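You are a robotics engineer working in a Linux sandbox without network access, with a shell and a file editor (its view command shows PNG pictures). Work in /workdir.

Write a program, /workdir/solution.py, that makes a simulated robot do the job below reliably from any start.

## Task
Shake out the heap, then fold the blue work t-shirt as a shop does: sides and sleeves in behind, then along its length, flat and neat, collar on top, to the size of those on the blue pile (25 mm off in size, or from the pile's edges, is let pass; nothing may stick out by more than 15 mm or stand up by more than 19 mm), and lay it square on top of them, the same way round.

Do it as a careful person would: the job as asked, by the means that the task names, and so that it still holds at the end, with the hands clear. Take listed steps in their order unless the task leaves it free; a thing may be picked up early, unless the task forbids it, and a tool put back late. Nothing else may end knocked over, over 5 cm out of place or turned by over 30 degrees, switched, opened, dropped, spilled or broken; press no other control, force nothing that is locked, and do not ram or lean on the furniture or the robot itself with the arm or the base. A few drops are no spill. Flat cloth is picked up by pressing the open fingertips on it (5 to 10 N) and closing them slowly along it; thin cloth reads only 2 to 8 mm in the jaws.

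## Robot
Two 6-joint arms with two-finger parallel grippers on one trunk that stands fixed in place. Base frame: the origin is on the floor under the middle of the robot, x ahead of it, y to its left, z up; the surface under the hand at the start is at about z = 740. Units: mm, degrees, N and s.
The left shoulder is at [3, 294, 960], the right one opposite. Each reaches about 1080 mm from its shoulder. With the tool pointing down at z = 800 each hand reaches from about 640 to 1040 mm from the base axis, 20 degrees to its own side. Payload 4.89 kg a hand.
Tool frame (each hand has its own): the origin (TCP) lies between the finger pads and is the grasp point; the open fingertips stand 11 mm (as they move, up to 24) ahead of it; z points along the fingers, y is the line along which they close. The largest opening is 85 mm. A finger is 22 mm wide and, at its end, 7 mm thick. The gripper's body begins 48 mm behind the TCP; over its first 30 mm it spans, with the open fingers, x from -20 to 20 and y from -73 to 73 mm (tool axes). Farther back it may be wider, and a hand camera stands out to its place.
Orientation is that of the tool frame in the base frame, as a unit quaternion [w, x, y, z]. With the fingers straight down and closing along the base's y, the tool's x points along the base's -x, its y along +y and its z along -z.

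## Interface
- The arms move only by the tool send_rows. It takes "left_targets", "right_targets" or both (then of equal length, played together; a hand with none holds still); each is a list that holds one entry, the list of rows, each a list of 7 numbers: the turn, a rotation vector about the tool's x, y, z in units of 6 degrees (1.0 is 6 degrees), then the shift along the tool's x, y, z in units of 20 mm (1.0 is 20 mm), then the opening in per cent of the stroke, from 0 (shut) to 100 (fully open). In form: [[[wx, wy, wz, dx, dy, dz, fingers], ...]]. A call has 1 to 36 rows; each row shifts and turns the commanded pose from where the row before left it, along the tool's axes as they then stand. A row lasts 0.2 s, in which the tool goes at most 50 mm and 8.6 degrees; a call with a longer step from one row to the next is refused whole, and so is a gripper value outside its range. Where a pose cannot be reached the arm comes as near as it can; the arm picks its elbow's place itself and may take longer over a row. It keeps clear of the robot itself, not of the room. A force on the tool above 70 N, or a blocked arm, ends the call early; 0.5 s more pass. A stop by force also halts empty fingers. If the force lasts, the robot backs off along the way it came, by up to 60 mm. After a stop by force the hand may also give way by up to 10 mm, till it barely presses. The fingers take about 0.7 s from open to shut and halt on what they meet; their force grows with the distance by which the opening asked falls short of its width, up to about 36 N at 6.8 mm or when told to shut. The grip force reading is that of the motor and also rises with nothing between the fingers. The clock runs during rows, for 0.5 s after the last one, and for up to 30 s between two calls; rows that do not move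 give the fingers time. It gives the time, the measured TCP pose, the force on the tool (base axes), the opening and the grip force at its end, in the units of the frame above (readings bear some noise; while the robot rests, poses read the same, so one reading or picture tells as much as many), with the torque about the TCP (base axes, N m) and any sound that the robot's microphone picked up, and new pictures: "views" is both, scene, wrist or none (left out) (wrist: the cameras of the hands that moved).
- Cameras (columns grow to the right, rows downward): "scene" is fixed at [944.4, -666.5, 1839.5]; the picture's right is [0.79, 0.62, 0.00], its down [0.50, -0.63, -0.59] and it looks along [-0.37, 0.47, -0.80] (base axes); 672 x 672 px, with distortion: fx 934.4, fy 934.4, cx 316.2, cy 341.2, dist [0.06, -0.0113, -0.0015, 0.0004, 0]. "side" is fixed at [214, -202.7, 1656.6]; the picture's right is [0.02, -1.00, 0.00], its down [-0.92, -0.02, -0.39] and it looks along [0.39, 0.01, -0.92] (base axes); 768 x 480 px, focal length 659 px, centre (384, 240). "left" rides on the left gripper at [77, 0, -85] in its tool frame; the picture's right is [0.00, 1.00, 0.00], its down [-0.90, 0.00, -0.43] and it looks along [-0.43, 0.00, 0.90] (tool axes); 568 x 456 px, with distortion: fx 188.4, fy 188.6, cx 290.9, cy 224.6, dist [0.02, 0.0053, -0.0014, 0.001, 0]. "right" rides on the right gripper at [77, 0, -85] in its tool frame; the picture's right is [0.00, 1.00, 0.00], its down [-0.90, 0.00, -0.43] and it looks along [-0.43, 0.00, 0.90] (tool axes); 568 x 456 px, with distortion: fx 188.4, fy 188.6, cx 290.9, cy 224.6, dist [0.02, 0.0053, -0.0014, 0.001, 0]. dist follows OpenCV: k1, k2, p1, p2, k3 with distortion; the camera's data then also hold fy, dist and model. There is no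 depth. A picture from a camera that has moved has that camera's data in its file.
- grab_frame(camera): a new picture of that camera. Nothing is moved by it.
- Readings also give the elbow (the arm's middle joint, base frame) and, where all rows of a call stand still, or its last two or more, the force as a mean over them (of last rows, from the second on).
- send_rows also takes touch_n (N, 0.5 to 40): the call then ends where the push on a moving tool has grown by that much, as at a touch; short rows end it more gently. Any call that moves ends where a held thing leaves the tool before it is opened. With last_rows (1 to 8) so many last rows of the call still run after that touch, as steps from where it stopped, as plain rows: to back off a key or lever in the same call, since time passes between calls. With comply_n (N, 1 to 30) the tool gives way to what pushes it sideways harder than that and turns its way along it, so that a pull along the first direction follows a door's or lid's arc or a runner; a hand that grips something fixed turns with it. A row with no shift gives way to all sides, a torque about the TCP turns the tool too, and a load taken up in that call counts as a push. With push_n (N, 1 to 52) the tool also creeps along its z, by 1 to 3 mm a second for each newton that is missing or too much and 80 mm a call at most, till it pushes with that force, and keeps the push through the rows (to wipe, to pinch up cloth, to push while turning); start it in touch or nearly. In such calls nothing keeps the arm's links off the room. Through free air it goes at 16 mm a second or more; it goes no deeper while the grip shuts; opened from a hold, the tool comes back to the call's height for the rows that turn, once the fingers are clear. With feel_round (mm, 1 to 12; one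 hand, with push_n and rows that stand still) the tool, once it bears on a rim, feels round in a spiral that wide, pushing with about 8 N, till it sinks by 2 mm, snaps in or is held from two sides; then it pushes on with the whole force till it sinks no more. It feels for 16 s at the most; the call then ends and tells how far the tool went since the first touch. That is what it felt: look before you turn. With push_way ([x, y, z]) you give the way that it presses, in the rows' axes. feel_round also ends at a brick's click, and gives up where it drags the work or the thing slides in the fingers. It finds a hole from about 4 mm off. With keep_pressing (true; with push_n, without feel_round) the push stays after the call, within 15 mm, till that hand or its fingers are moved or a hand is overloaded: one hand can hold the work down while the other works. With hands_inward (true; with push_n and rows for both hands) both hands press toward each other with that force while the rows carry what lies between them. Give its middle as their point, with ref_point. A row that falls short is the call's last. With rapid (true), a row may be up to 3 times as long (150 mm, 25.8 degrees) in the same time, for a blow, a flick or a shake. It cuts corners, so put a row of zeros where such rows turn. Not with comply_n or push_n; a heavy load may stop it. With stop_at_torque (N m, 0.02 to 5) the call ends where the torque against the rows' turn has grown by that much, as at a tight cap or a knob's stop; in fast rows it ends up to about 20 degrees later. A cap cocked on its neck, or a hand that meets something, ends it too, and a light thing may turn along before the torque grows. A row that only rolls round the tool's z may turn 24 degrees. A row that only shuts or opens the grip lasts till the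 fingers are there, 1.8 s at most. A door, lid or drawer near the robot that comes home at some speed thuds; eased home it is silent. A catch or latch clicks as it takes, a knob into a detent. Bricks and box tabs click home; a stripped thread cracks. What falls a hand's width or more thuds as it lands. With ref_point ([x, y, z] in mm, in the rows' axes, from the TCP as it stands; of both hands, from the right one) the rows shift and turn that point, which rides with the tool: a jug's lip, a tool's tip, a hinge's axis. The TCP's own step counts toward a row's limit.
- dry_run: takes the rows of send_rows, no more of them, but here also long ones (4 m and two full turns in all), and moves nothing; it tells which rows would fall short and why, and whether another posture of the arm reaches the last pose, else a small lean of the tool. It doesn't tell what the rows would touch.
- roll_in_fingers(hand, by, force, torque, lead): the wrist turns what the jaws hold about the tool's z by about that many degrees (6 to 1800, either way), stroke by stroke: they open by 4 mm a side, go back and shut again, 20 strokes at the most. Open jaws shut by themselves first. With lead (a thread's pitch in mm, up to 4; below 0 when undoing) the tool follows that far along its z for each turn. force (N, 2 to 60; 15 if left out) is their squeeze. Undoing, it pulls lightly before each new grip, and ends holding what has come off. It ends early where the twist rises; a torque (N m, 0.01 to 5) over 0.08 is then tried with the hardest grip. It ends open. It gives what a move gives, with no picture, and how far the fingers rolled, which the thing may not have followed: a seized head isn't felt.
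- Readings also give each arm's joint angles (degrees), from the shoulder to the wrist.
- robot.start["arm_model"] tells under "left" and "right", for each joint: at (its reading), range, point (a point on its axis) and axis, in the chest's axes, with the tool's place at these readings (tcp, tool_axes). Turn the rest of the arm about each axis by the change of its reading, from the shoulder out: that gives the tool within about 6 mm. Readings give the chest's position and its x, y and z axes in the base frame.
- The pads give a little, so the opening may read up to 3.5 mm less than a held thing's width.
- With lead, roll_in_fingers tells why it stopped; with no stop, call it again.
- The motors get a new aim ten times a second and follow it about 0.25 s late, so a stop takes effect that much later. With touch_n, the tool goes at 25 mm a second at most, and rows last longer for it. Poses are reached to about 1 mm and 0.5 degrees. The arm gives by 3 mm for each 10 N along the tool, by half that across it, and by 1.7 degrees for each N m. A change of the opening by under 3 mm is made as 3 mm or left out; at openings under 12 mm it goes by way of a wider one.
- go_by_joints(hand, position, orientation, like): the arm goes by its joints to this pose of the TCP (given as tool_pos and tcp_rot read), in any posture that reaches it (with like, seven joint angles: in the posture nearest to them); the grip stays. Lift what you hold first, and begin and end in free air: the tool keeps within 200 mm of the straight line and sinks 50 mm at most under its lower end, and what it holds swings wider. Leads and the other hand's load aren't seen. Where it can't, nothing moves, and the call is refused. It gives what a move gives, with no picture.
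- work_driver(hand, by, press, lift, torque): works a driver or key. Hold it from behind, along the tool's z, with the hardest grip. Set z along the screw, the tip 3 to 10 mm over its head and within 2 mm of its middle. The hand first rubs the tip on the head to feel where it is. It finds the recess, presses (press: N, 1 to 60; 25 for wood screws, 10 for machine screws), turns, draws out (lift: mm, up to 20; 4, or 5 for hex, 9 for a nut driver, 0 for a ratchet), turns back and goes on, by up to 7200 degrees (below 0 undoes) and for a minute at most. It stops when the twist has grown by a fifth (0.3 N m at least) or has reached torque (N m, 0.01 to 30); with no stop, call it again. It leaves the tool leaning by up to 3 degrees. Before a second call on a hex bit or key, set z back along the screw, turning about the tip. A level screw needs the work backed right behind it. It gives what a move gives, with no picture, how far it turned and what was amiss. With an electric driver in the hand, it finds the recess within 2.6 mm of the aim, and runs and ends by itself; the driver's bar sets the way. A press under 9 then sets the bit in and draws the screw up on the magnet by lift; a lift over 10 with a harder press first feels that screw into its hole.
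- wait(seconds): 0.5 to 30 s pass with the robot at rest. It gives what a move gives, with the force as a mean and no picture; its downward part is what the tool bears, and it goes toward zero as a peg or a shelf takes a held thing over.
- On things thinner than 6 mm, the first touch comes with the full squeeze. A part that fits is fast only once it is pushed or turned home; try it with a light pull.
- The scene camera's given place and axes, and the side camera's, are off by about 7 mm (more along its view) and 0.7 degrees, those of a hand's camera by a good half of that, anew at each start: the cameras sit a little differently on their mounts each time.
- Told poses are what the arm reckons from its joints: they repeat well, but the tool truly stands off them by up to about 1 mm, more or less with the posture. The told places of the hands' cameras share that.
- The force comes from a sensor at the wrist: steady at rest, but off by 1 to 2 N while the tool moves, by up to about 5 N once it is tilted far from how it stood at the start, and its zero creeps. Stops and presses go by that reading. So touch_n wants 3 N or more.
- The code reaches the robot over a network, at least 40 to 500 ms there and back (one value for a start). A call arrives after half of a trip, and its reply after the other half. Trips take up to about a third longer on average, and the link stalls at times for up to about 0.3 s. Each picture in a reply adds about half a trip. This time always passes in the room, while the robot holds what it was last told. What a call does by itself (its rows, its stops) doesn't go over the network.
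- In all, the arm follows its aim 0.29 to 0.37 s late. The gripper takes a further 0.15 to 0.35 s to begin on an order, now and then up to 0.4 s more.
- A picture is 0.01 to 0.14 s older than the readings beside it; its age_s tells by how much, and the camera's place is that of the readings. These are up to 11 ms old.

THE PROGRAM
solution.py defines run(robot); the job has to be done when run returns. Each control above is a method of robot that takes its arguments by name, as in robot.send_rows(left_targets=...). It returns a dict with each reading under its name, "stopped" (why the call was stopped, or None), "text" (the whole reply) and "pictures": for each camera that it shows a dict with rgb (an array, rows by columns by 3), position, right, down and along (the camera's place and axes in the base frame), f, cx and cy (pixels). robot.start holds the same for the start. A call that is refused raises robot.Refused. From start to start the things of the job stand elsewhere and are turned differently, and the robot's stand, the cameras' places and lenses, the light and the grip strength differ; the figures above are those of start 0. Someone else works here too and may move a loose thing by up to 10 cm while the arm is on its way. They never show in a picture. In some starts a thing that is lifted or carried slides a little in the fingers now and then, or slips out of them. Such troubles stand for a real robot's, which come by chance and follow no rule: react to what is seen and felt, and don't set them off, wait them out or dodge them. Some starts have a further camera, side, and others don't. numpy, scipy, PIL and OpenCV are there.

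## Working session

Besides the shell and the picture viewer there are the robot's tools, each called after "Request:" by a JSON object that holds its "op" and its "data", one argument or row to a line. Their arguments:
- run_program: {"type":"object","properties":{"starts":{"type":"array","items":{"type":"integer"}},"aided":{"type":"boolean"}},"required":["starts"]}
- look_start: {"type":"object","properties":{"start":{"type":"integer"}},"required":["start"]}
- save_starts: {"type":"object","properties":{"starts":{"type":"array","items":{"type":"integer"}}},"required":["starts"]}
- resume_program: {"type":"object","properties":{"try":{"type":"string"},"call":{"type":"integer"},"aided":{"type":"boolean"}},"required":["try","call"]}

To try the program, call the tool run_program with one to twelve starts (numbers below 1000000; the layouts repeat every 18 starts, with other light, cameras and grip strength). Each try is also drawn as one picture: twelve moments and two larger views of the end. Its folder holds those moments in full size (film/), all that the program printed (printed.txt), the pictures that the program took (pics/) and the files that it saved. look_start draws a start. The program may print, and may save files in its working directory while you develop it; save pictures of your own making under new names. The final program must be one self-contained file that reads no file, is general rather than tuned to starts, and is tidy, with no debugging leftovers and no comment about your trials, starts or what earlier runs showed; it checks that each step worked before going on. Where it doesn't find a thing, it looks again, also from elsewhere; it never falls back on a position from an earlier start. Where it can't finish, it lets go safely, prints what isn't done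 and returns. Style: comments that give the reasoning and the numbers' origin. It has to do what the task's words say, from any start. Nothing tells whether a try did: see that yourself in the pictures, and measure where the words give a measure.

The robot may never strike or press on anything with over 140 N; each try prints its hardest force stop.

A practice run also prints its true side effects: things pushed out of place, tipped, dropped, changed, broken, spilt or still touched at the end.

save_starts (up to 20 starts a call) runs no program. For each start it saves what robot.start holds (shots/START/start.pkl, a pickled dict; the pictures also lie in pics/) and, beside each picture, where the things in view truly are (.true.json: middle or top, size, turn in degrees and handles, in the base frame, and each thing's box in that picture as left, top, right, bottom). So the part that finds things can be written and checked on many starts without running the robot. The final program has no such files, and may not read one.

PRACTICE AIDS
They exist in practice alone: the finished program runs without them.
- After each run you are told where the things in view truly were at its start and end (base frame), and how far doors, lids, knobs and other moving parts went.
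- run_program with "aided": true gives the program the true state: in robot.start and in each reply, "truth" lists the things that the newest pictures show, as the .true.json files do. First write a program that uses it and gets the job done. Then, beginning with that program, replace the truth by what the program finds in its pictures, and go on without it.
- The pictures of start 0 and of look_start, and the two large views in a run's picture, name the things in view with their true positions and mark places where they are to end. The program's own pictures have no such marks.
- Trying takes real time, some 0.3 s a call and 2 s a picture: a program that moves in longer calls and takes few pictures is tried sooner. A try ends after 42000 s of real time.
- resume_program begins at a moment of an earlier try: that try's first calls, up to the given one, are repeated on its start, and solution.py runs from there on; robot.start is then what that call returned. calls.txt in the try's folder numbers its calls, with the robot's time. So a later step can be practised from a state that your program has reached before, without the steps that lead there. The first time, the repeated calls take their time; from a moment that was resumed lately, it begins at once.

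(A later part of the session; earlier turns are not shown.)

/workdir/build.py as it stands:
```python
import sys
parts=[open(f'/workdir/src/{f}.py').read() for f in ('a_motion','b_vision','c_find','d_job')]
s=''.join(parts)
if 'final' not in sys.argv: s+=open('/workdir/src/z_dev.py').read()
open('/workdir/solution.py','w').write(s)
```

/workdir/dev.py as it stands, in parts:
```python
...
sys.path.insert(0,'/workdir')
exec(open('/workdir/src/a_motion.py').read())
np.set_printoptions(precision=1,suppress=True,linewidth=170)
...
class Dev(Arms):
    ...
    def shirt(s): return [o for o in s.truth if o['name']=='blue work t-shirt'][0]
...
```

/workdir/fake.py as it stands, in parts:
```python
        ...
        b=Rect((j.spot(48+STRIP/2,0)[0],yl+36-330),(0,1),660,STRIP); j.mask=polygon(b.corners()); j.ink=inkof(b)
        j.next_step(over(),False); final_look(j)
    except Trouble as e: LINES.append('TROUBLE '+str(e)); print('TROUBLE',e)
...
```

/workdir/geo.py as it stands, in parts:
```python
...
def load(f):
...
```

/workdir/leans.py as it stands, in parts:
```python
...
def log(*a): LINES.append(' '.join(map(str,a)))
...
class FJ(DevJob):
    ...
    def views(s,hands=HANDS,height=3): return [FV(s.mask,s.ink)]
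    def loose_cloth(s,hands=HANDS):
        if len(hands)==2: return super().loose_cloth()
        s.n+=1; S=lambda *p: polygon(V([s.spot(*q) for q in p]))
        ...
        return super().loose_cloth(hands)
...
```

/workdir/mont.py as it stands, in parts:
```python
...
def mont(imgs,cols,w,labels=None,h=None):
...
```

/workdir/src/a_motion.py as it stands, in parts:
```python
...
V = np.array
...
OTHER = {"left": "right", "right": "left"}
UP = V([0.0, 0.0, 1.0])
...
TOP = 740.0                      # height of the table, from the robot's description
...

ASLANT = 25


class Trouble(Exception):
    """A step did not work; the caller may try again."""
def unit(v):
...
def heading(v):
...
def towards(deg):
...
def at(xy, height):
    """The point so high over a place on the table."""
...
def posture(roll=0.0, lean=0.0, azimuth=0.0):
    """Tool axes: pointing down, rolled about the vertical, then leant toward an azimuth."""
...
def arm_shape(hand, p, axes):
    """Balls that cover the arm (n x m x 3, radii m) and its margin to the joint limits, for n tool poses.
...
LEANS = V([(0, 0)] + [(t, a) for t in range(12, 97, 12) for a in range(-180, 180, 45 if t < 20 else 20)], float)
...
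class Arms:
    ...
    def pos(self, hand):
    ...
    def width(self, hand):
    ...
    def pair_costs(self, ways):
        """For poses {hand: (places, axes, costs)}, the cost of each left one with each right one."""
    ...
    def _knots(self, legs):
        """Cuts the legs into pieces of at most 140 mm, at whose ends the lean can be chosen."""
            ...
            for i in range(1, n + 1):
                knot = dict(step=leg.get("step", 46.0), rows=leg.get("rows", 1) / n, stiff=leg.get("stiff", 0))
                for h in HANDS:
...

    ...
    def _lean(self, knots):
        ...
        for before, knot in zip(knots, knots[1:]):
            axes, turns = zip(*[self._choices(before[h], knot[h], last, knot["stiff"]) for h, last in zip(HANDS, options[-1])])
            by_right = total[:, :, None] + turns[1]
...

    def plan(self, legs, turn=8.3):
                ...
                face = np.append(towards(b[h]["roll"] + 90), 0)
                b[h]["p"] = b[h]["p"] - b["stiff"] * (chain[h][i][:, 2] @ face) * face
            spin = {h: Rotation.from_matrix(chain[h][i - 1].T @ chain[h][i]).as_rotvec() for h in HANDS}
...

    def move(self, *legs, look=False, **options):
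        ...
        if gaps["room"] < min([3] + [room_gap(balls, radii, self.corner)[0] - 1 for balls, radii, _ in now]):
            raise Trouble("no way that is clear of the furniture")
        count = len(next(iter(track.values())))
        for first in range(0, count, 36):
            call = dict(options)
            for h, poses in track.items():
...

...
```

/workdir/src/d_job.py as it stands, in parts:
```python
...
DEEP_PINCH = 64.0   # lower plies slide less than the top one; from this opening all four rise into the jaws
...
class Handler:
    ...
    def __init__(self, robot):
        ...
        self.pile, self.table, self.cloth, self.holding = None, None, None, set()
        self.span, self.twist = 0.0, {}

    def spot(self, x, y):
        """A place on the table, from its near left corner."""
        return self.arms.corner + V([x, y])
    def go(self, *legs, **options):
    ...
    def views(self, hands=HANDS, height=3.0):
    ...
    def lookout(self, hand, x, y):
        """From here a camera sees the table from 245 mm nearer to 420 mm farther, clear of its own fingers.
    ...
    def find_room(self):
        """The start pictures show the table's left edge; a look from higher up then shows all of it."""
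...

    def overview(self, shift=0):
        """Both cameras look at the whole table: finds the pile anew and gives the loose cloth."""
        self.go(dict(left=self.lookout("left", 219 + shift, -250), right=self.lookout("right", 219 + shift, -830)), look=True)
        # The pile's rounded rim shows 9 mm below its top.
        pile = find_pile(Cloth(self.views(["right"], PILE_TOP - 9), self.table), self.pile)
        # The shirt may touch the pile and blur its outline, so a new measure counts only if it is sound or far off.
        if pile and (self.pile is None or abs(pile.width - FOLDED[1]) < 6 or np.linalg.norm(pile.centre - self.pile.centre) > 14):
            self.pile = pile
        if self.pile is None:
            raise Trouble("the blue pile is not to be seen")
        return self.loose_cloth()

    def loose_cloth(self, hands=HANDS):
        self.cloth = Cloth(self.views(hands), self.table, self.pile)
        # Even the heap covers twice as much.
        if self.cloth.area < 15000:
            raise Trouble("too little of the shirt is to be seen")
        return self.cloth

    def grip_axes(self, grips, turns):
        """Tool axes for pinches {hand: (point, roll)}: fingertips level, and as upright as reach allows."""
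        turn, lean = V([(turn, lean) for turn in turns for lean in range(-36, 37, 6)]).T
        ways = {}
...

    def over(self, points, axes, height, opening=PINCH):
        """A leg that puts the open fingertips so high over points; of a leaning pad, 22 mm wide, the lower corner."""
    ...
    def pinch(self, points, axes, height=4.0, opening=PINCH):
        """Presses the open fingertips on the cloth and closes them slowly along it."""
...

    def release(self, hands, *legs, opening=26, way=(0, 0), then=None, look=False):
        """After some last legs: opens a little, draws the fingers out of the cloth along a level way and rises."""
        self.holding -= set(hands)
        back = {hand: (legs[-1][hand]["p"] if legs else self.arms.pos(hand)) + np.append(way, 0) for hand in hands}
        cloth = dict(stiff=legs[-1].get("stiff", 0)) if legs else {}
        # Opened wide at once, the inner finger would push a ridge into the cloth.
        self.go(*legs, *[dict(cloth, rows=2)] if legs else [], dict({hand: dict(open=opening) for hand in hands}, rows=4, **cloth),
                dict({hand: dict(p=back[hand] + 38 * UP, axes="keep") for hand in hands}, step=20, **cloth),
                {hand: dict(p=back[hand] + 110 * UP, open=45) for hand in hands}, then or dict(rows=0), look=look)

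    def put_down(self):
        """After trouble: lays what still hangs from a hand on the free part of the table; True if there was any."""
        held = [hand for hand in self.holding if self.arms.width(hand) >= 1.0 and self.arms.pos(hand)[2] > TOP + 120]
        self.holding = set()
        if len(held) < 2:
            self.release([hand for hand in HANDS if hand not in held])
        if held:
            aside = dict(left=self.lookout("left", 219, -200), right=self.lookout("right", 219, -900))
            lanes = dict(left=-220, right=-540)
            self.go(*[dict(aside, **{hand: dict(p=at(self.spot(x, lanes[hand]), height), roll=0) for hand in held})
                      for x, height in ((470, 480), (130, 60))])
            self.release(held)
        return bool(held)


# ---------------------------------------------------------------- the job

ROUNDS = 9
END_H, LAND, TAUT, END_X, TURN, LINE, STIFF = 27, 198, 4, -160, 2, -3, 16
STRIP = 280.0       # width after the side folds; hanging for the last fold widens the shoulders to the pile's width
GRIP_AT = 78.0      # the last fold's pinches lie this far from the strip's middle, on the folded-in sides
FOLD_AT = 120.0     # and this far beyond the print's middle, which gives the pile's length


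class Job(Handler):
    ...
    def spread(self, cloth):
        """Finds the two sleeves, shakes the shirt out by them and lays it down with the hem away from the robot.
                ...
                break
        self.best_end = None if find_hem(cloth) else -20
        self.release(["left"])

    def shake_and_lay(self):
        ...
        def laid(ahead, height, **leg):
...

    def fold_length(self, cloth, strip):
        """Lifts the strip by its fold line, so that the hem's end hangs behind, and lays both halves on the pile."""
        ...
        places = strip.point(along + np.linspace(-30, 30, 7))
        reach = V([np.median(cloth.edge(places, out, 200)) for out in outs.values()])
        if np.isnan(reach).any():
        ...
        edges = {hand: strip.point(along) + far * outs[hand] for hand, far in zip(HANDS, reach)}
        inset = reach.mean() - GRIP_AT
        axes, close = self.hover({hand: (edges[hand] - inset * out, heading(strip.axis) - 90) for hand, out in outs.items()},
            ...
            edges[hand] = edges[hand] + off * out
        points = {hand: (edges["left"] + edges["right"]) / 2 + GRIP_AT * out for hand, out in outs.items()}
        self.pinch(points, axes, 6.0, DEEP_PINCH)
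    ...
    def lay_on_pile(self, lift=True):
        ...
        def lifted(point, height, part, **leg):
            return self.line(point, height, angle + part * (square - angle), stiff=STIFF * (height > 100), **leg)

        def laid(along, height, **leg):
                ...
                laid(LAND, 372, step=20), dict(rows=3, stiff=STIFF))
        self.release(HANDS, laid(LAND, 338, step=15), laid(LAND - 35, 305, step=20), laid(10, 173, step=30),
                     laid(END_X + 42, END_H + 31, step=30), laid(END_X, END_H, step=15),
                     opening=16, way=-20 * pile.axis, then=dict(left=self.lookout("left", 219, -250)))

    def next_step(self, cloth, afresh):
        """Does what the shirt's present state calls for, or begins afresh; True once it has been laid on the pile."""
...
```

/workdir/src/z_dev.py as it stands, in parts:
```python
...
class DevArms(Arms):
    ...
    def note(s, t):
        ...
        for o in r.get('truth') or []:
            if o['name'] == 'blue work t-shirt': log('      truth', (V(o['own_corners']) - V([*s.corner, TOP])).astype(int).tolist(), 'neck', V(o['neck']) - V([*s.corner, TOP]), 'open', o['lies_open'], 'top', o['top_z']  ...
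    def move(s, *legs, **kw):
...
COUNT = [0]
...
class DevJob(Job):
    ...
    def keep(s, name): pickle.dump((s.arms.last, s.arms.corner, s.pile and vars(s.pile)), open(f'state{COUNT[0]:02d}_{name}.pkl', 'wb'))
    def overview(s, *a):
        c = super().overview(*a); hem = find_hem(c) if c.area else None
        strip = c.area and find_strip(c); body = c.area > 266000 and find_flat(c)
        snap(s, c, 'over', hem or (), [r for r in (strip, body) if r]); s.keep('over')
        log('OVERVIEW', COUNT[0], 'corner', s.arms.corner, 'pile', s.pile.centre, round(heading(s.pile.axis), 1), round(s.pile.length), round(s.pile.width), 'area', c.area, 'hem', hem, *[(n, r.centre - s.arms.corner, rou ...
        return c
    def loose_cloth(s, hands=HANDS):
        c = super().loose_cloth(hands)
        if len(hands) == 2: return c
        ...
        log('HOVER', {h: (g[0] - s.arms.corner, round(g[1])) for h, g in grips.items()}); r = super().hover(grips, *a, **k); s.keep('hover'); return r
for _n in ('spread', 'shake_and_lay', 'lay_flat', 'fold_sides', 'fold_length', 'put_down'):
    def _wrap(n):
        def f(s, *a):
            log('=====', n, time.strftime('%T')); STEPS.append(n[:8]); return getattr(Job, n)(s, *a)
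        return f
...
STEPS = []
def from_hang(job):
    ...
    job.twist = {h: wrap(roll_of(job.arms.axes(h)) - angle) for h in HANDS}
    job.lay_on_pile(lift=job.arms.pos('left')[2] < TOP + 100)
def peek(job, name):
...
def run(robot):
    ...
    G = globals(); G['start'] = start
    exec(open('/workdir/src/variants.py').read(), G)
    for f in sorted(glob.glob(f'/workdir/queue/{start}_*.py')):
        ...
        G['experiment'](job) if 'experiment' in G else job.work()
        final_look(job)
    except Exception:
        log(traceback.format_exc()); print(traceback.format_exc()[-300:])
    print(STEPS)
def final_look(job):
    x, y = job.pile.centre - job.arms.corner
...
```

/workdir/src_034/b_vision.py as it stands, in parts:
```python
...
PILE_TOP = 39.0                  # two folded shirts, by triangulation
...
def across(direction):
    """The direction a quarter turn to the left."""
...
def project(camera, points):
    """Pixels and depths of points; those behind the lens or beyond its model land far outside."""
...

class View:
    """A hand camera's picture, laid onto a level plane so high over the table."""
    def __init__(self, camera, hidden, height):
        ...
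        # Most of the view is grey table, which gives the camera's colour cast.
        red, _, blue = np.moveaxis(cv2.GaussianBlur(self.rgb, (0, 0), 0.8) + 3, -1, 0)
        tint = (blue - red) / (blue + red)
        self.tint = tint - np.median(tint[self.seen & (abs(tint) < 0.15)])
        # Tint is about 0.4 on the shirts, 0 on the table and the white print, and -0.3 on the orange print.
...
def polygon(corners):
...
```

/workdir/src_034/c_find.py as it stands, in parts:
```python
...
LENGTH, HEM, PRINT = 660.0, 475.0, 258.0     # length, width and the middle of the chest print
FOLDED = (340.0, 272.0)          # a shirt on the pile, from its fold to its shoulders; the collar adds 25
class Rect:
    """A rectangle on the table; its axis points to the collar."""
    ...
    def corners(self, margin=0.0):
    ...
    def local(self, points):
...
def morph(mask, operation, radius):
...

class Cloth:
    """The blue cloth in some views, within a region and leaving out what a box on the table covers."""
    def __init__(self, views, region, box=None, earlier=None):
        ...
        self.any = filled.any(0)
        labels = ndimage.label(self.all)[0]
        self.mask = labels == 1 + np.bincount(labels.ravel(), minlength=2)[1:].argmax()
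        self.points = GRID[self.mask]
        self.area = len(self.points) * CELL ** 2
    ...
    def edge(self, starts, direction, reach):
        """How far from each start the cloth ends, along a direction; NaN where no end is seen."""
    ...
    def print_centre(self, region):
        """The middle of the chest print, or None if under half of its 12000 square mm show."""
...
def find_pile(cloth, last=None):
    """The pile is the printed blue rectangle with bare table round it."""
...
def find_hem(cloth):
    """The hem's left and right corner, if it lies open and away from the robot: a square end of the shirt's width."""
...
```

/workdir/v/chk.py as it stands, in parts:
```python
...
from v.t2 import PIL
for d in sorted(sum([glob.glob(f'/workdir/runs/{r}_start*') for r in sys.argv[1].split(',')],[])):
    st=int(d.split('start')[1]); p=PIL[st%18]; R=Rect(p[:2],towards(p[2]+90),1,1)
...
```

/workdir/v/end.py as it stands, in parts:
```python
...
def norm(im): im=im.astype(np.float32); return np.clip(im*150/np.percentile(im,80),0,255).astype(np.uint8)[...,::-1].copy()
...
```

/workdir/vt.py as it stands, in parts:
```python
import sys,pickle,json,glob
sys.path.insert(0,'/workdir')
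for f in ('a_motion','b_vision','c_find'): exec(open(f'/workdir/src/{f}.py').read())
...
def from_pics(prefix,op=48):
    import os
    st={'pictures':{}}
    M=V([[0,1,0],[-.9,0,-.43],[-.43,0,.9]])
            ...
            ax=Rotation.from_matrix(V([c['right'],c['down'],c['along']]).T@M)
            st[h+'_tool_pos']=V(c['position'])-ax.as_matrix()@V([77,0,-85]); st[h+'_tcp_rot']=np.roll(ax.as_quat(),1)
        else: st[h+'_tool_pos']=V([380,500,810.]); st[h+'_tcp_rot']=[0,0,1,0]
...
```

```bash
cd /workdir && cat > v/sil.py <<'EOF'
import sys,os,re; sys.path.insert(0,'/workdir')
from vt import *
from v.end import norm
ims=[];lab=[];R_=[]
for d in sorted(sum([glob.glob(f'/workdir/runs/{r}_start*') for r in sys.argv[1].split(',')],[])):
    for f in sorted(glob.glob(d+'/state*_side.pkl')):
        last,corner,pile=pickle.load(open(f,'rb')); P=Rect(**pile); cam=last['pictures'][last.get('hand','right')]
        top=[o for o in pickle.load(open(f.replace('_side','_end'),'rb'))[0]['truth'] if o['name']=='blue work t-shirt'][0]['top_z']-779
        if top<20: continue
        dd=unit(P.centre-V(cam['position'][:2])); z,w=np.mgrid[100:-10:-1.,330:-330:-2.]
        rgb=cv2.remap(cam['rgb'].astype(np.float32),project(cam,np.dstack([P.centre+w[...,None]*across(dd),779+z]))[0].astype(np.float32),None,cv2.INTER_LINEAR)
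        red,_,blue=np.moveaxis(cv2.GaussianBlur(rgb,(0,0),1)+3,-1,0); tint=(blue-red)/(blue+red); tint-=np.median(tint[:25])
        m=morph(tint>0.18,cv2.MORPH_OPEN,2); lb=ndimage.label(m)[0]; m=lb==1+np.bincount(lb.ravel())[1:].argmax()
        prof=np.where(m.any(0),100-m.argmax(0),np.nan); mid=abs(w[0])<150
        R_.append((top,np.nanmax(prof),np.nanmedian(prof[mid])))
        im=norm(rgb); im[m^morph(m,cv2.MORPH_ERODE,2)]=(0,0,255); ims.append(im); lab.append(f"{d[14:17]} {d.split('start')[1]} {last.get('hand','r')[0]} true {top:.0f} seen {np.nanmax(prof):.0f} med {np.nanmedian(prof[mid]):.0f} eye {cam['position'][2]-779:.0f}")
R_=V(R_); print(np.corrcoef(R_[:,0],R_[:,1])[0,1],(R_[:,1]-R_[:,0]).mean(),(R_[:,1]-R_[:,0]).std(),np.corrcoef(R_[:,0],R_[:,1]-R_[:,2])[0,1])
cv2.imwrite('v/p.png',mont(ims,4,330,lab))
EOF
python v/sil.py 027,030,035,037
```

```text
0.7625308563836277 -3.125 3.244386177178461 0.31300924668524416
```

View /workdir/v/p.png

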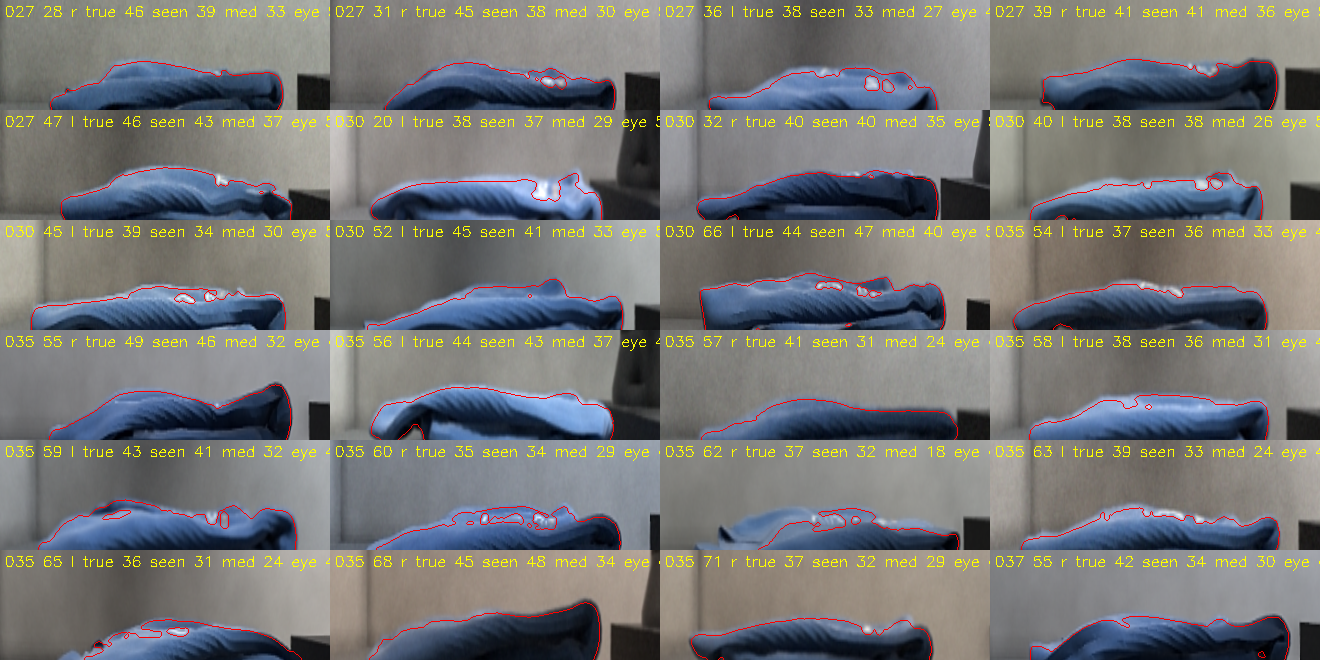

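```bash
cd /workdir && python - <<'EOF'
p='src/a_motion.py'; s=open(p).read()
s=s.replace("ASLANT = 25\n","ASLANT = 45\n")
s=s.replace('''            raise Trouble("no way that is clear of the furniture")
''','''            raise Trouble("no way that is clear of the furniture")
        if min(gaps["limits"], gaps["arms"]) < -40:
            raise Trouble("no way that the arms can go")
''')
open(p,'w').write(s)

p='src/b_vision.py'; s=open(p).read()
s=s.replace('''class View:''','''def tint_of(rgb):
    """How blue each pixel is, whatever the brightness."""
    red, _, blue = np.moveaxis(cv2.GaussianBlur(rgb, (0, 0), 0.8) + 3, -1, 0)
    return (blue - red) / (blue + red)


class View:''')
s=s.replace('''        red, _, blue = np.moveaxis(cv2.GaussianBlur(self.rgb, (0, 0), 0.8) + 3, -1, 0)
        tint = (blue - red) / (blue + red)
''','''        tint = tint_of(self.rgb)
''')
open(p,'w').write(s)

p='src/c_find.py'; s=open(p).read()
s=s.replace('''        labels = ndimage.label(self.all)[0]
        self.mask = labels == 1 + np.bincount(labels.ravel(), minlength=2)[1:].argmax()
''','''        self.mask = largest(self.all)
''')
s=s.replace('''class Cloth:''','''def largest(mask):
    labels = ndimage.label(mask)[0]
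    return labels == 1 + np.bincount(labels.ravel(), minlength=2)[1:].argmax()


class Cloth:''')
s+='''

def peak_height(camera, pile):
    """How high the blue cloth stands over the pile's top, from a camera that looks level across it."""
    height, aside = np.mgrid[120:-10:-1.0, -300:300:2.0]
    plane = pile.centre + aside[..., None] * across(unit(pile.centre - camera["position"][:2]))
    pixels = project(camera, np.dstack([plane, TOP + PILE_TOP + height]))[0].astype(np.float32)
    tint = tint_of(cv2.remap(camera["rgb"].astype(np.float32), pixels, None, cv2.INTER_LINEAR))
    # The top rows show the grey wall. The cloth's rim shines, which costs the outline 3 mm.
    return 3 + height[largest(morph(tint - np.median(tint[:25]) > 0.18, cv2.MORPH_OPEN, 2))].max(initial=0)
'''
open(p,'w').write(s)

p='src/d_job.py'; s=open(p).read()
s=s.replace('''        self.span, self.twist = 0.0, {}

''','''        self.span, self.twist = 0.0, {}
        self.covered = False         # whether the shirt may lie on the pile

''',1)
a=s.index("    def overview("); b=s.index("    def grip_axes")
s=s[:a]+'''    def overview(self, shift=0):
        """Both cameras look at the whole table: finds the pile anew and gives the cloth that lies beside it."""
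        self.go(dict(left=self.lookout("left", 219 + shift, -250), right=self.lookout("right", 219 + shift, -830)), look=True)
        # The pile's rounded rim shows 9 mm below its top.
        pile = not self.covered and find_pile(Cloth(self.views(["right"], PILE_TOP - 9), self.table), self.pile)
        # The shirt may touch the pile and blur its outline, so a new measure counts only if it is sound or far off.
        if pile and (self.pile is None or abs(pile.width - FOLDED[1]) < 6 or np.linalg.norm(pile.centre - self.pile.centre) > 14):
            self.pile = pile
        if self.pile is None:
            raise Trouble("the blue pile is not to be seen")
        return self.loose_cloth(HANDS, needed=not self.covered)

    def loose_cloth(self, hands, needed=True):
        self.cloth = Cloth(self.views(hands), self.table, self.pile)
        # Even the heap covers twice as much.
        if self.cloth.area > 15000:
            return self.cloth
        if needed:
            raise Trouble("too little of the shirt is to be seen")
        return None

'''+s[b:]
a=s.index("    def release("); b=s.index("# ---------------------------------------------------------------- the job")
s=s[:a]+'''    def release(self, hands, *legs, opening=26, way=(0, 0), then=None, look=False):
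        """After some last legs: opens a little, draws the fingers out of the cloth, also along a level way, and rises."""
        self.holding -= set(hands)
        back = {hand: (legs[-1][hand]["p"] if legs else self.arms.pos(hand)) + np.append(way, 0) for hand in hands}
        beyond = legs[-1].get("beyond", 0) if legs else 0
        # Opened wide at once, the inner finger would push a ridge into the cloth. Leaning fingers leave along their length.
        self.go(*legs, dict(rows=2 * bool(legs), beyond=beyond),
                dict({hand: dict(open=opening) for hand in hands}, rows=4, beyond=beyond),
                dict({hand: dict(p=back[hand] + 38 * UP, axes="keep") for hand in hands}, step=20, beyond=beyond + 38),
                {hand: dict(p=back[hand] + 110 * UP, open=45) for hand in hands}, then or dict(rows=0), look=look)

    def put_down(self, hands):
        """Draws what these hands hold onto the free part of the table, so that it trails away from the robot."""
        lanes = dict(left=-260, right=-520)
        aside = dict(left=self.lookout("left", 219, -150), right=self.lookout("right", 219, -900))
        self.holding = set()
        self.go({hand: dict(p=self.arms.pos(hand) + 60 * UP) for hand in hands},
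                *[dict(aside, **{hand: dict(p=at(self.spot(x, lanes[hand] - more), height), roll=0) for hand in hands})
                  for x, more, height in ((420, 80, 520), (110, 0, 60))])
        self.release(hands)

    def let_go(self):
        """After trouble: opens the hands, and first lays down what still hangs from them; True if there was any."""
        held = [hand for hand in self.holding if self.arms.width(hand) >= 1.0 and self.arms.pos(hand)[2] > TOP + 120]
        low = [hand for hand in HANDS if hand not in held and self.arms.pos(hand)[2] < TOP + 120]
        self.holding = set()
        if low:
            self.release(low)
        if held:
            self.put_down(held)
        return bool(held)


'''+s[b:]
s=s.replace("END_H, LAND, TAUT, END_X, TURN, LINE, STIFF = 27, 198, 4, -160, 2, -3, 16","END_H, LAND, TAUT, END_X, TURN, LINE, STIFF, OVER = 27, 203, 3, -155, 0.8, -8, 16, 56\nREDO = 1")
s=s.replace("STRIP = 280.0 ","STRIP = 272.0 ")
s=s.replace("GRIP_AT = 78.0      # the last fold's pinches lie this far from the strip's middle, on the folded-in sides\n","")
s=s.replace("inset = reach.mean() - GRIP_AT","inset = OVER + 0.15 * (reach.sum() - 270)")
s=s.replace('''points = {hand: (edges["left"] + edges["right"]) / 2 + GRIP_AT * out for hand, out in outs.items()}''','''points = {hand: edges[hand] - inset * out for hand, out in outs.items()}''')
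s=s.replace("stiff=STIFF","beyond=STIFF")
s=s.replace('''        self.best_end = None if find_hem(cloth) else -20
''','''        self.best_end = None if find_hem(cloth) else -20
        self.covered = False
''')
s=s.replace('''        self.release(HANDS, laid(LAND, 338''','''        self.covered = True
        self.release(HANDS, laid(LAND, 338''')
s=s.replace('''way=-20 * pile.axis, then=dict(left=self.lookout("left", 219, -250)))''','''way=-20 * pile.axis)''')
a=s.index("    def next_step(")
s=s[:a]+'''    def pile_in_reach(self):
        """Whether the left hand can hold the shirt over the pile's far end."""
        place = at(self.pile.point(LAND + 11, 80), PILE_TOP + 372)
        return arm_shape("left", place, posture(-90, *LEANS.T))[2].max() > 30

    def nudge_pile(self):
        """Draws the pile's far left corner a little toward the robot, which turns its far end to the left hand."""
        axes = posture(heading(self.pile.axis))
        start, end = [self.pile.point(self.pile.length / 2 + ahead, 112 + aside) for ahead, aside in ((50, 0), (-PUSH, 35))]
        ways = [dict(right=dict(p=at(point, height), axes=axes, open=0), step=step)
                for point, height, step in ((start, 110, 46), (start, 5, 20), (end, 5, 8), (end + 25 * self.pile.axis, 5, 20),
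                                            (end + 25 * self.pile.axis, 110, 30))]
        self.go(dict(left=self.lookout("left", 219, -150)), *ways)

    def flaws(self):
        """What is wrong with the shirt on the pile, seen from above and from the side."""
        pile, found = self.pile, []
        park = dict(left=self.lookout("left", 219, -200), right=self.lookout("right", 219, -900))
        self.go(dict(park, right=dict(p=at(pile.point(-10), 420), axes=posture(0, 8, 0), open=85)), look=True)
        cloth = Cloth(self.views(["right"], PILE_TOP + 20), self.table)
        centre = cloth.print_centre(cloth.mask)
        # With the collar, the pile measures 372 by 286 mm. Neatly laid, the print lies 60 mm behind the middle.
        if centre is None or (abs(pile.local(centre) - (-58, 0)) > 28).any():
            found.append("it does not lie square on the pile")
        elif Rect(pile.point(12), pile.axis, 372, 286).beyond(cloth.points).max() > 25:
            found.append("it sticks out beyond the pile")
        # Leant by 78 degrees, a hand has its camera below it, level with the top of the shirt.
        ways = [(hand, dict(p=at(pile.centre - 290 * towards(way), 135), axes=posture(way, 78, way), open=85))
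                for hand in HANDS for way in range(-100, -79, 5)]
        hand, way = min(ways, key=lambda option: self.arms.pair_costs(
            {hand: (pose["p"], pose["axes"][None], 0) for hand, pose in dict(park, **dict([option])).items()}))
        above = {hand: dict(way, p=way["p"] + 120 * UP)}
        self.go({OTHER[hand]: park[OTHER[hand]]}, above, {hand: way}, look=True)
        peak = self.peak = peak_height(self.arms.last["pictures"][hand], pile)
        self.go(above)
        # A folded shirt is 20 mm thick and may stand up by 19 more; this look is good to 3 mm.
        if not 15 < peak < 20 + 19 + 4:
            found.append("it does not lie flat on the pile")
        return found

    def take_off(self, misses):
        """Takes the shirt back by a corner of its fold; a sleeve then hangs lowest and is the end to begin with."""
        point = self.pile.point(-135 + 50 * misses, 90 - 30 * misses)
        self.go(dict(right=self.lookout("right", 219, -900)))
        self.pinch(dict(left=point), self.grip_axes(dict(left=(point, heading(self.pile.axis) - 90)), (0, 45, 90)),
                   PILE_TOP + 22, DEEP_PINCH)
        self.put_down(["left"])
        self.best_end = 0

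    def next_step(self, cloth, afresh):
        """Does what the state of the loose shirt calls for, or begins afresh."""
        # Lying flat it covers 0.95 of its length times its width, with the shoulders still folded over under 0.8.
        flat = cloth.area > 0.85 * LENGTH * HEM
        for step, find, likely in ((self.fold_length, find_strip, True), (self.fold_sides, find_flat, flat),
                                   (self.lay_flat, find_hem, not flat)):
            found = likely and not afresh and find(cloth)
            if found:
                return step(found)
        if flat:
            # If it lies on its face, beginning with the sleeve on the right turns it over.
            self.best_end = -125 if cloth.print_centre(cloth.mask) is None else 105
        return self.spread(cloth)

    def work(self):
        """Looks and acts in turn, so that each look checks the step before it. Gives what is left undone."""
        failures, nudges, attempts = 0, 0, 0
        undone = ["the shirt is not folded"]
        for rounds_left in range(ROUNDS, 0, -1):
            try:
                if self.table is None:
                    self.find_room()
                if failures and self.let_go():
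                    self.best_end = 180
                # After trouble the next look is from another place.
                cloth = self.overview((0, 60, -60)[failures % 3])
                if cloth is None:
                    undone = self.flaws()
                    # Folding anew takes up to seven rounds.
                    if not undone or attempts >= REDO or rounds_left < 8:
                        return undone
                    print(f"Folding it anew: {'; '.join(undone)}.")
                    self.take_off(min(failures, 2))
                    attempts += 1
                    undone = ["the shirt is not folded"]
                elif nudges < 2 and not self.covered and not self.pile_in_reach():
                    nudges += 1
                    self.nudge_pile()
                else:
                    self.next_step(cloth, failures >= 2)
                failures = 0
            except Trouble as trouble:
                print(f"Trying again: {trouble}.")
                failures += 1
        return undone


def run(robot):
    job = Job(robot)
    undone = job.work()
    try:
        job.let_go()
    except Trouble as trouble:
        undone.append(f"the hands may not be clear ({trouble})")
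    print(f"Not done: {'; '.join(undone)}." if undone else "The shirt lies folded on the pile.")
'''
s=s.replace("def fold_length(self, cloth, strip):","def fold_length(self, strip):").replace("np.median(cloth.edge(places, out, 200))","np.median(self.cloth.edge(places, out, 200))")
s=s.replace("ROUNDS = 9","ROUNDS, PUSH = 16, 30")
open(p,'w').write(s)
p='src/a_motion.py'; s=open(p).read()
s=s.replace('stiff=leg.get("stiff", 0)','beyond=leg.get("beyond", 0)').replace('b["stiff"]','b["beyond"]').replace('knot["stiff"]','knot["beyond"]')
open(p,'w').write(s)

p='src/z_dev.py'; s=open(p).read()
s=s.replace('''        c = super().overview(*a); hem =''','''        c = super().overview(*a)
        if c is None: log('OVERVIEW nothing loose', s.cloth.area); return c
        hem =''')
s=s.replace('''    def loose_cloth(s, hands=HANDS):
        c = super().loose_cloth(hands)''','''    def flaws(s):
        log('===== flaws'); COUNT[0] += 1; go = s.go; names = ['end', 'side']
        def spy(*a, **k):
            go(*a, **k)
            if k.get('look'): s.arms.last['hand'] = min(HANDS, key=lambda h: s.arms.pos(h)[2]); s.keep(names.pop(0))
        s.go = spy
        try: r = super().flaws()
        finally: del s.go
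        log('FLAWS', r, s.peak); STEPS.append(f'peak {s.peak:.0f} {r}'); return r
    def loose_cloth(s, hands=HANDS, needed=True):
        c = super().loose_cloth(hands, needed)''')
s=s.replace("'fold_length', 'put_down'):","'fold_length', 'put_down', 'nudge_pile', 'take_off'):").replace("STEPS.append(n[:8])","STEPS.append(n[:1] + n.partition('_')[2][:1])")
s=s.replace("job.lay_on_pile(lift=job.arms.pos('left')[2] < TOP + 100)","job.lay_on_pile(lift=job.arms.pos('left')[2] < TOP + 100); job.flaws()")
s=s.replace("        final_look(job)\n","")
s=s[:s.index("def final_look")]
s=s.replace("    print(STEPS)","    print(*STEPS)")
open(p,'w').write(s)
open('src/variants.py','w').write("ROUNDS = 9; REDO = 0\n")
s=open('fake.py').read()
s=s.replace("def loose_cloth(s,hands=HANDS):\n        if len(hands)==2: return super().loose_cloth()","def loose_cloth(s,hands=HANDS,needed=True):\n        if len(hands)==2: return super().loose_cloth(hands,needed)")
s=s.replace("j.next_step(over(),False); final_look(j)","""
        if not j.pile_in_reach():
            j.nudge_pile(); ax=towards(heading(j.pile.axis)+15); j.pile=Rect(j.pile.centre-30*j.pile.axis,ax,343,273); print('nudged',j.pile_in_reach())
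        j.next_step(over(),False)
        over(); j.mask=polygon(j.pile.corners()); j.flaws(); over0(); j.take_off(0)
""".strip())
s=s.replace("    try:\n","    def over0(): j.go(dict(left=j.lookout('left', 219,-250),right=j.lookout('right', 219,-830)))\n    try:\n")
open('fake.py','w').write(s)
s=open('leans.py').read()
s=s.replace("def loose_cloth(s,hands=HANDS):\n        if len(hands)==2: return super().loose_cloth()","def loose_cloth(s,hands=HANDS,needed=True):\n        if len(hands)==2: return super().loose_cloth(hands,needed)")
open('leans.py','w').write(s)
EOF
python build.py; nproc; for i in $(seq 0 17); do python fake.py 20 $i > /tmp/l_$i.txt 2>&1 & done; wait; for i in $(seq 0 17); do cat /tmp/l_$i.txt | grep -v "clock" | sed "s/^/$i/" | cut -c1-150; done;  for i in 0 2 5 11 12 16; do python leans.py -999 $i > /tmp/l_$i.txt 2>&1 & done; wait; cat /tmp/l_{0,2,5,11,12,16}.txt | cut -c1-150
```

```text
2
1    shake_and_lay   -- rows 3 {'room': 19, 'limits': 65, 'arms': 412} lean {'left': 12, 'right': 24} cpu 0.0
1    shake_and_lay      NEAR right right row 2 ball 14 19 [   99.3 -1073.   1573.4]
1    shake_and_lay   -- rows 3 {'room': 19, 'limits': 64, 'arms': 411} lean {'left': 12, 'right': 24} cpu 0.0
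1    shake_and_lay      NEAR right right row 2 ball 14 19 [   99.3 -1073.   1573.4]
1    flaws   -- rows 18 {'room': 77, 'limits': 19, 'arms': 170} lean {'left': 10, 'right': 78} cpu 0.0
1    flaws   -- rows 3 {'room': 117, 'limits': 19, 'arms': 170} lean {'right': 78} cpu 0.0
2    flaws   -- rows 18 {'room': 41, 'limits': 1, 'arms': 101} lean {'left': 10, 'right': 78} cpu 0.0
2    flaws   -- rows 3 {'room': 117, 'limits': 1, 'arms': 101} lean {'right': 78} cpu 0.0
4    lay_flat      NEAR left rack row 12 ball 14 24 [ 310.2  -47.3 1305.2]
6    spread   -- rows 5 {'room': 75, 'limits': 7, 'arms': 350} lean {'right': 6} cpu 0.0
6    shake_and_lay      NEAR right right row 2 ball 14 20 [   98.6 -1072.3  1573.6]
6    shake_and_lay      NEAR right right row 2 ball 14 20 [   98.6 -1072.3  1573.6]
6    flaws   -- rows 18 {'room': 77, 'limits': 19, 'arms': 160} lean {'left': 10, 'right': 78} cpu 0.0
6    flaws   -- rows 3 {'room': 117, 'limits': 19, 'arms': 160} lean {'right': 78} cpu 0.0
7nudged False
9    lay_flat      NEAR left rack row 12 ball 14 24 [ 310.3  -47.2 1305.2]
10    fold_sides   -- rows 5 {'room': 73, 'limits': 18, 'arms': 125} lean {'left': 0, 'right': 6} cpu 0.0
10    flaws   -- rows 18 {'room': 77, 'limits': 17, 'arms': 149} lean {'left': 10, 'right': 78} cpu 0.0
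10    flaws   -- rows 3 {'room': 117, 'limits': 17, 'arms': 149} lean {'right': 78} cpu 0.0
11    lay_flat      NEAR left rack row 11 ball 14 25 [ 335.6  -62.6 1293.9]
11    take_off   -- rows 20 {'room': 126, 'limits': 14, 'arms': 29} lean {'left': 12} cpu 0.0
12nudged True
12TROUBLE no way that the arms can go
12    lay_flat      NEAR left rack row 2 ball 10 20 [ 341.3  -55.4 1096.9]
12    lay_flat      NEAR left rack row 9 ball 14 23 [ 320.8  -53.1 1315. ]
12    take_off   -- rows 23 {'room': 96, 'limits': 26, 'arms': -41} lean {'left': 24} cpu 0.0
13    flaws   -- rows 18 {'room': 77, 'limits': 17, 'arms': 149} lean {'left': 10, 'right': 78} cpu 0.0
13    flaws   -- rows 3 {'room': 117, 'limits': 17, 'arms': 149} lean {'right': 78} cpu 0.0
14    flaws   -- rows 21 {'room': 64, 'limits': 10, 'arms': 317} lean {'left': 78, 'right': 12} cpu 0.0
14    flaws   -- rows 3 {'room': 104, 'limits': 10, 'arms': 317} lean {'left': 78} cpu 0.0
16    take_off   -- rows 20 {'room': 126, 'limits': 9, 'arms': 37} lean {'left': 7} cpu 0.0
17    shake_and_lay   -- rows 3 {'room': 18, 'limits': 64, 'arms': 412} lean {'left': 12, 'right': 24} cpu 0.0
17    shake_and_lay      NEAR right right row 2 ball 14 18 [   99.8 -1073.5  1573.3]
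17    flaws   -- rows 18 {'room': 77, 'limits': -3, 'arms': 136} lean {'left': 10, 'right': 78} cpu 0.0
17    flaws   -- rows 3 {'room': 117, 'limits': -3, 'arms': 136} lean {'right': 78} cpu 0.0
0 l 0/0 0/0 45/-12 43/-32 53/-11 19/1 3/0 0/0 [[86, 49, 44], [89, 44, 67]]
0 r 9/0 0/0 0/0 0/0 0/0 0/0 0/0 0/0 
2 l 0/0 0/0 11/-3 23/1 8/0 0/0 0/0 0/0 [[38, 45, 56], [38, 42, 43]]
2 r 0/0 0/0 0/0 8/-7 9/-7 7/0 -7/0 -23/0 
5 l 0/0 20/-5 43/-16 37/-37 53/-17 31/-2 15/0 0/0 [[68, 42, 50], [68, 28, 44]]
5 r 11/0 0/0 0/0 0/0 0/0 0/0 0/0 0/0 
11 l 0/0 0/0 33/-12 52/-20 41/-13 15/0 -7/0 -23/0 [[39, 53, 38], [39, 37, 43]]
11 r 0/0 0/0 0/0 11/0 8/0 -3/0 -19/0 -35/0 
12 l 0/0 0/0 52/-19 42/-42 34/-28 9/-17 -16/-16 -18/-14 [[79, 24, 35], [79, 22, 33]]
12 r 11/0 8/-1 11/-4 11/-1 8/0 0/0 -7/0 -11/0 
16 l 0/0 0/0 32/-13 49/-24 42/-16 19/-1 3/0 -11/0 [[51, 29, 45], [36, 32, 35]]
16 r 9/0 0/0 0/0 -9/-7 -7/-5 0/0 -7/0 -23/1 
```

```bash
cd /workdir && python - <<'EOF'
p='src/d_job.py'; s=open(p).read()
s=s.replace("*LEANS.T))[2].max() > 30","*LEANS.T))[2].max() > 0")
s=s.replace('''        self.go(dict(right=self.lookout("right", 219, -900)))
        self.pinch(dict(left=point)''','''        self.go(dict(right=self.lookout("right", 380, -940)))
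        self.pinch(dict(left=point)''')
open(p,'w').write(s)
s=open('fake.py').read()
s=s.replace("print('nudged',j.pile_in_reach())","print('nudged',j.pile_in_reach(),arm_shape('left', at(j.pile.point(LAND + 11, 80), PILE_TOP + 372), posture(-90, *LEANS.T))[2].max())")
open('fake.py','w').write(s)
EOF
python build.py; for i in 0 2 5 7 11 12 16 17; do python fake.py 28 $i > /tmp/l_$i.txt 2>&1 & done; wait; for i in 0 2 5 7 11 12 16 17; do cat /tmp/l_$i.txt | grep -E "take_off|put_down|nudge|TROUBLE|Error|fold_length" | sed "s/^/$i/" | cut -c1-150; done
```

```text
7nudged False -7.36073576151739
7    take_off   -- rows 20 {'room': 85, 'limits': 22, 'arms': 43} lean {'left': 7} cpu 0.0
12    fold_length   -- rows 39 {'room': 80, 'limits': 24, 'arms': 35} lean {'left': 72, 'right': 12} cpu 0.8
12    fold_length   -- rows 35 {'room': 80, 'limits': 23, 'arms': 34} lean {'left': 68, 'right': 24} cpu 0.9
12    take_off   -- rows 20 {'room': 101, 'limits': 167, 'arms': 3} lean {'left': 36} cpu 0.0
12    put_down   -- rows 38 {'room': 85, 'limits': 39, 'arms': 20} lean {'left': 31, 'right': 12} cpu 0.6
17    take_off   -- rows 6 {'room': 26, 'limits': 95, 'arms': 410} lean {'right': 12} cpu 0.0
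17    put_down   -- rows 32 {'room': 26, 'limits': 95, 'arms': 229} lean {'left': 24, 'right': 12} cpu 0.6
```

```bash
cd /workdir && python - <<'EOF'
p='src/d_job.py'; s=open(p).read()
a=s.index("        point = self.pile.point(-135 + 50"); b=s.index("        self.best_end = 0\n")
s=s[:a]+'''        point = self.pile.point(-135 + 50 * misses, -90 + 30 * misses)
        self.pinch(dict(right=point), self.grip_axes(dict(right=(point, heading(self.pile.axis) - 90)), (0, 45, 90)),
                   PILE_TOP + 22, DEEP_PINCH)
        self.put_down(["right"])
'''+s[b:]
s=s.replace('''        lanes = dict(left=-260, right=-520)
        aside = dict(left=self.lookout("left", 219, -150), right''','''        lanes = dict(left=-200, right=-480 if "left" in hands else -400)
        aside = dict(left=self.lookout("left", 160, -40), right''')
s=s.replace('''        self.go(above)
''','''        self.go(above, park)
''')
open(p,'w').write(s)
s=open('fake.py').read()
s=s.replace("j.flaws(); over0(); j.take_off(0)","j.flaws(); j.take_off(0); j.holding=set(HANDS); j.put_down(HANDS); j.put_down(['left'])")
open('fake.py','w').write(s)
EOF
python build.py; for i in 0 2 5 7 8 11 12 16 17; do python fake.py 24 $i > /tmp/l_$i.txt 2>&1 & done; wait; for i in 0 2 5 7 8 11 12 16 17; do cat /tmp/l_$i.txt | grep -E "take_off|put_down|TROUBLE|Error|flaws" | sed "s/^/$i/" | cut -c1-130; done
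```

```text
0TROUBLE no way that is clear of the furniture
0    put_down   -- rows 35 {'room': -64, 'limits': 14, 'arms': 328} lean {'left': 24, 'right': 12} cpu 0.6
0    put_down      NEAR left bike row 16 ball 6 -64 [-441.1   81.2 1319.3]
2    flaws   -- rows 18 {'room': 41, 'limits': 1, 'arms': 101} lean {'left': 10, 'right': 78} cpu 0.0
2    flaws   -- rows 18 {'room': 60, 'limits': 1, 'arms': 101} lean {'left': 12, 'right': 78} cpu 0.2
5TROUBLE no way that is clear of the furniture
5    put_down   -- rows 35 {'room': -61, 'limits': 10, 'arms': 319} lean {'left': 24, 'right': 12} cpu 0.6
5    put_down      NEAR left bike row 16 ball 6 -61 [-444.3   66.8 1317.2]
7TROUBLE no way that is clear of the furniture
7    put_down   -- rows 38 {'room': -55, 'limits': 10, 'arms': 318} lean {'left': 24, 'right': 12} cpu 0.7
7    put_down      NEAR left bike row 19 ball 6 -55 [-447.2   61.1 1316.5]
8    flaws   -- rows 18 {'room': 64, 'limits': 20, 'arms': 187} lean {'left': 10, 'right': 78} cpu 0.0
8    flaws   -- rows 17 {'room': 65, 'limits': 20, 'arms': 187} lean {'left': 12, 'right': 78} cpu 0.2
17    flaws   -- rows 18 {'room': 77, 'limits': -3, 'arms': 136} lean {'left': 10, 'right': 78} cpu 0.0
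17    flaws   -- rows 18 {'room': 63, 'limits': -3, 'arms': 135} lean {'left': 12, 'right': 78} cpu 0.2
```

```bash
cd /workdir; sed -i 's/aside = dict(left=self.lookout("left", 160, -40), right/aside = dict(left=self.lookout("left", 240, -150), right/; s/right=-480 if "left" in hands else -400/right=-480/' src/d_job.py; python build.py; for i in 0 2 7 8 12 17; do python fake.py 24 $i > /tmp/l_$i.txt 2>&1 & done; wait; for i in 0 2 7 8 12 17; do cat /tmp/l_$i.txt | grep -E "take_off|put_down|TROUBLE|Error" | sed "s/^/$i/" | cut -c1-130; done; ls queue; grep -n "lanes = " src/d_job.py
```

```text
175:        lanes = dict(left=-200, right=-480)
```

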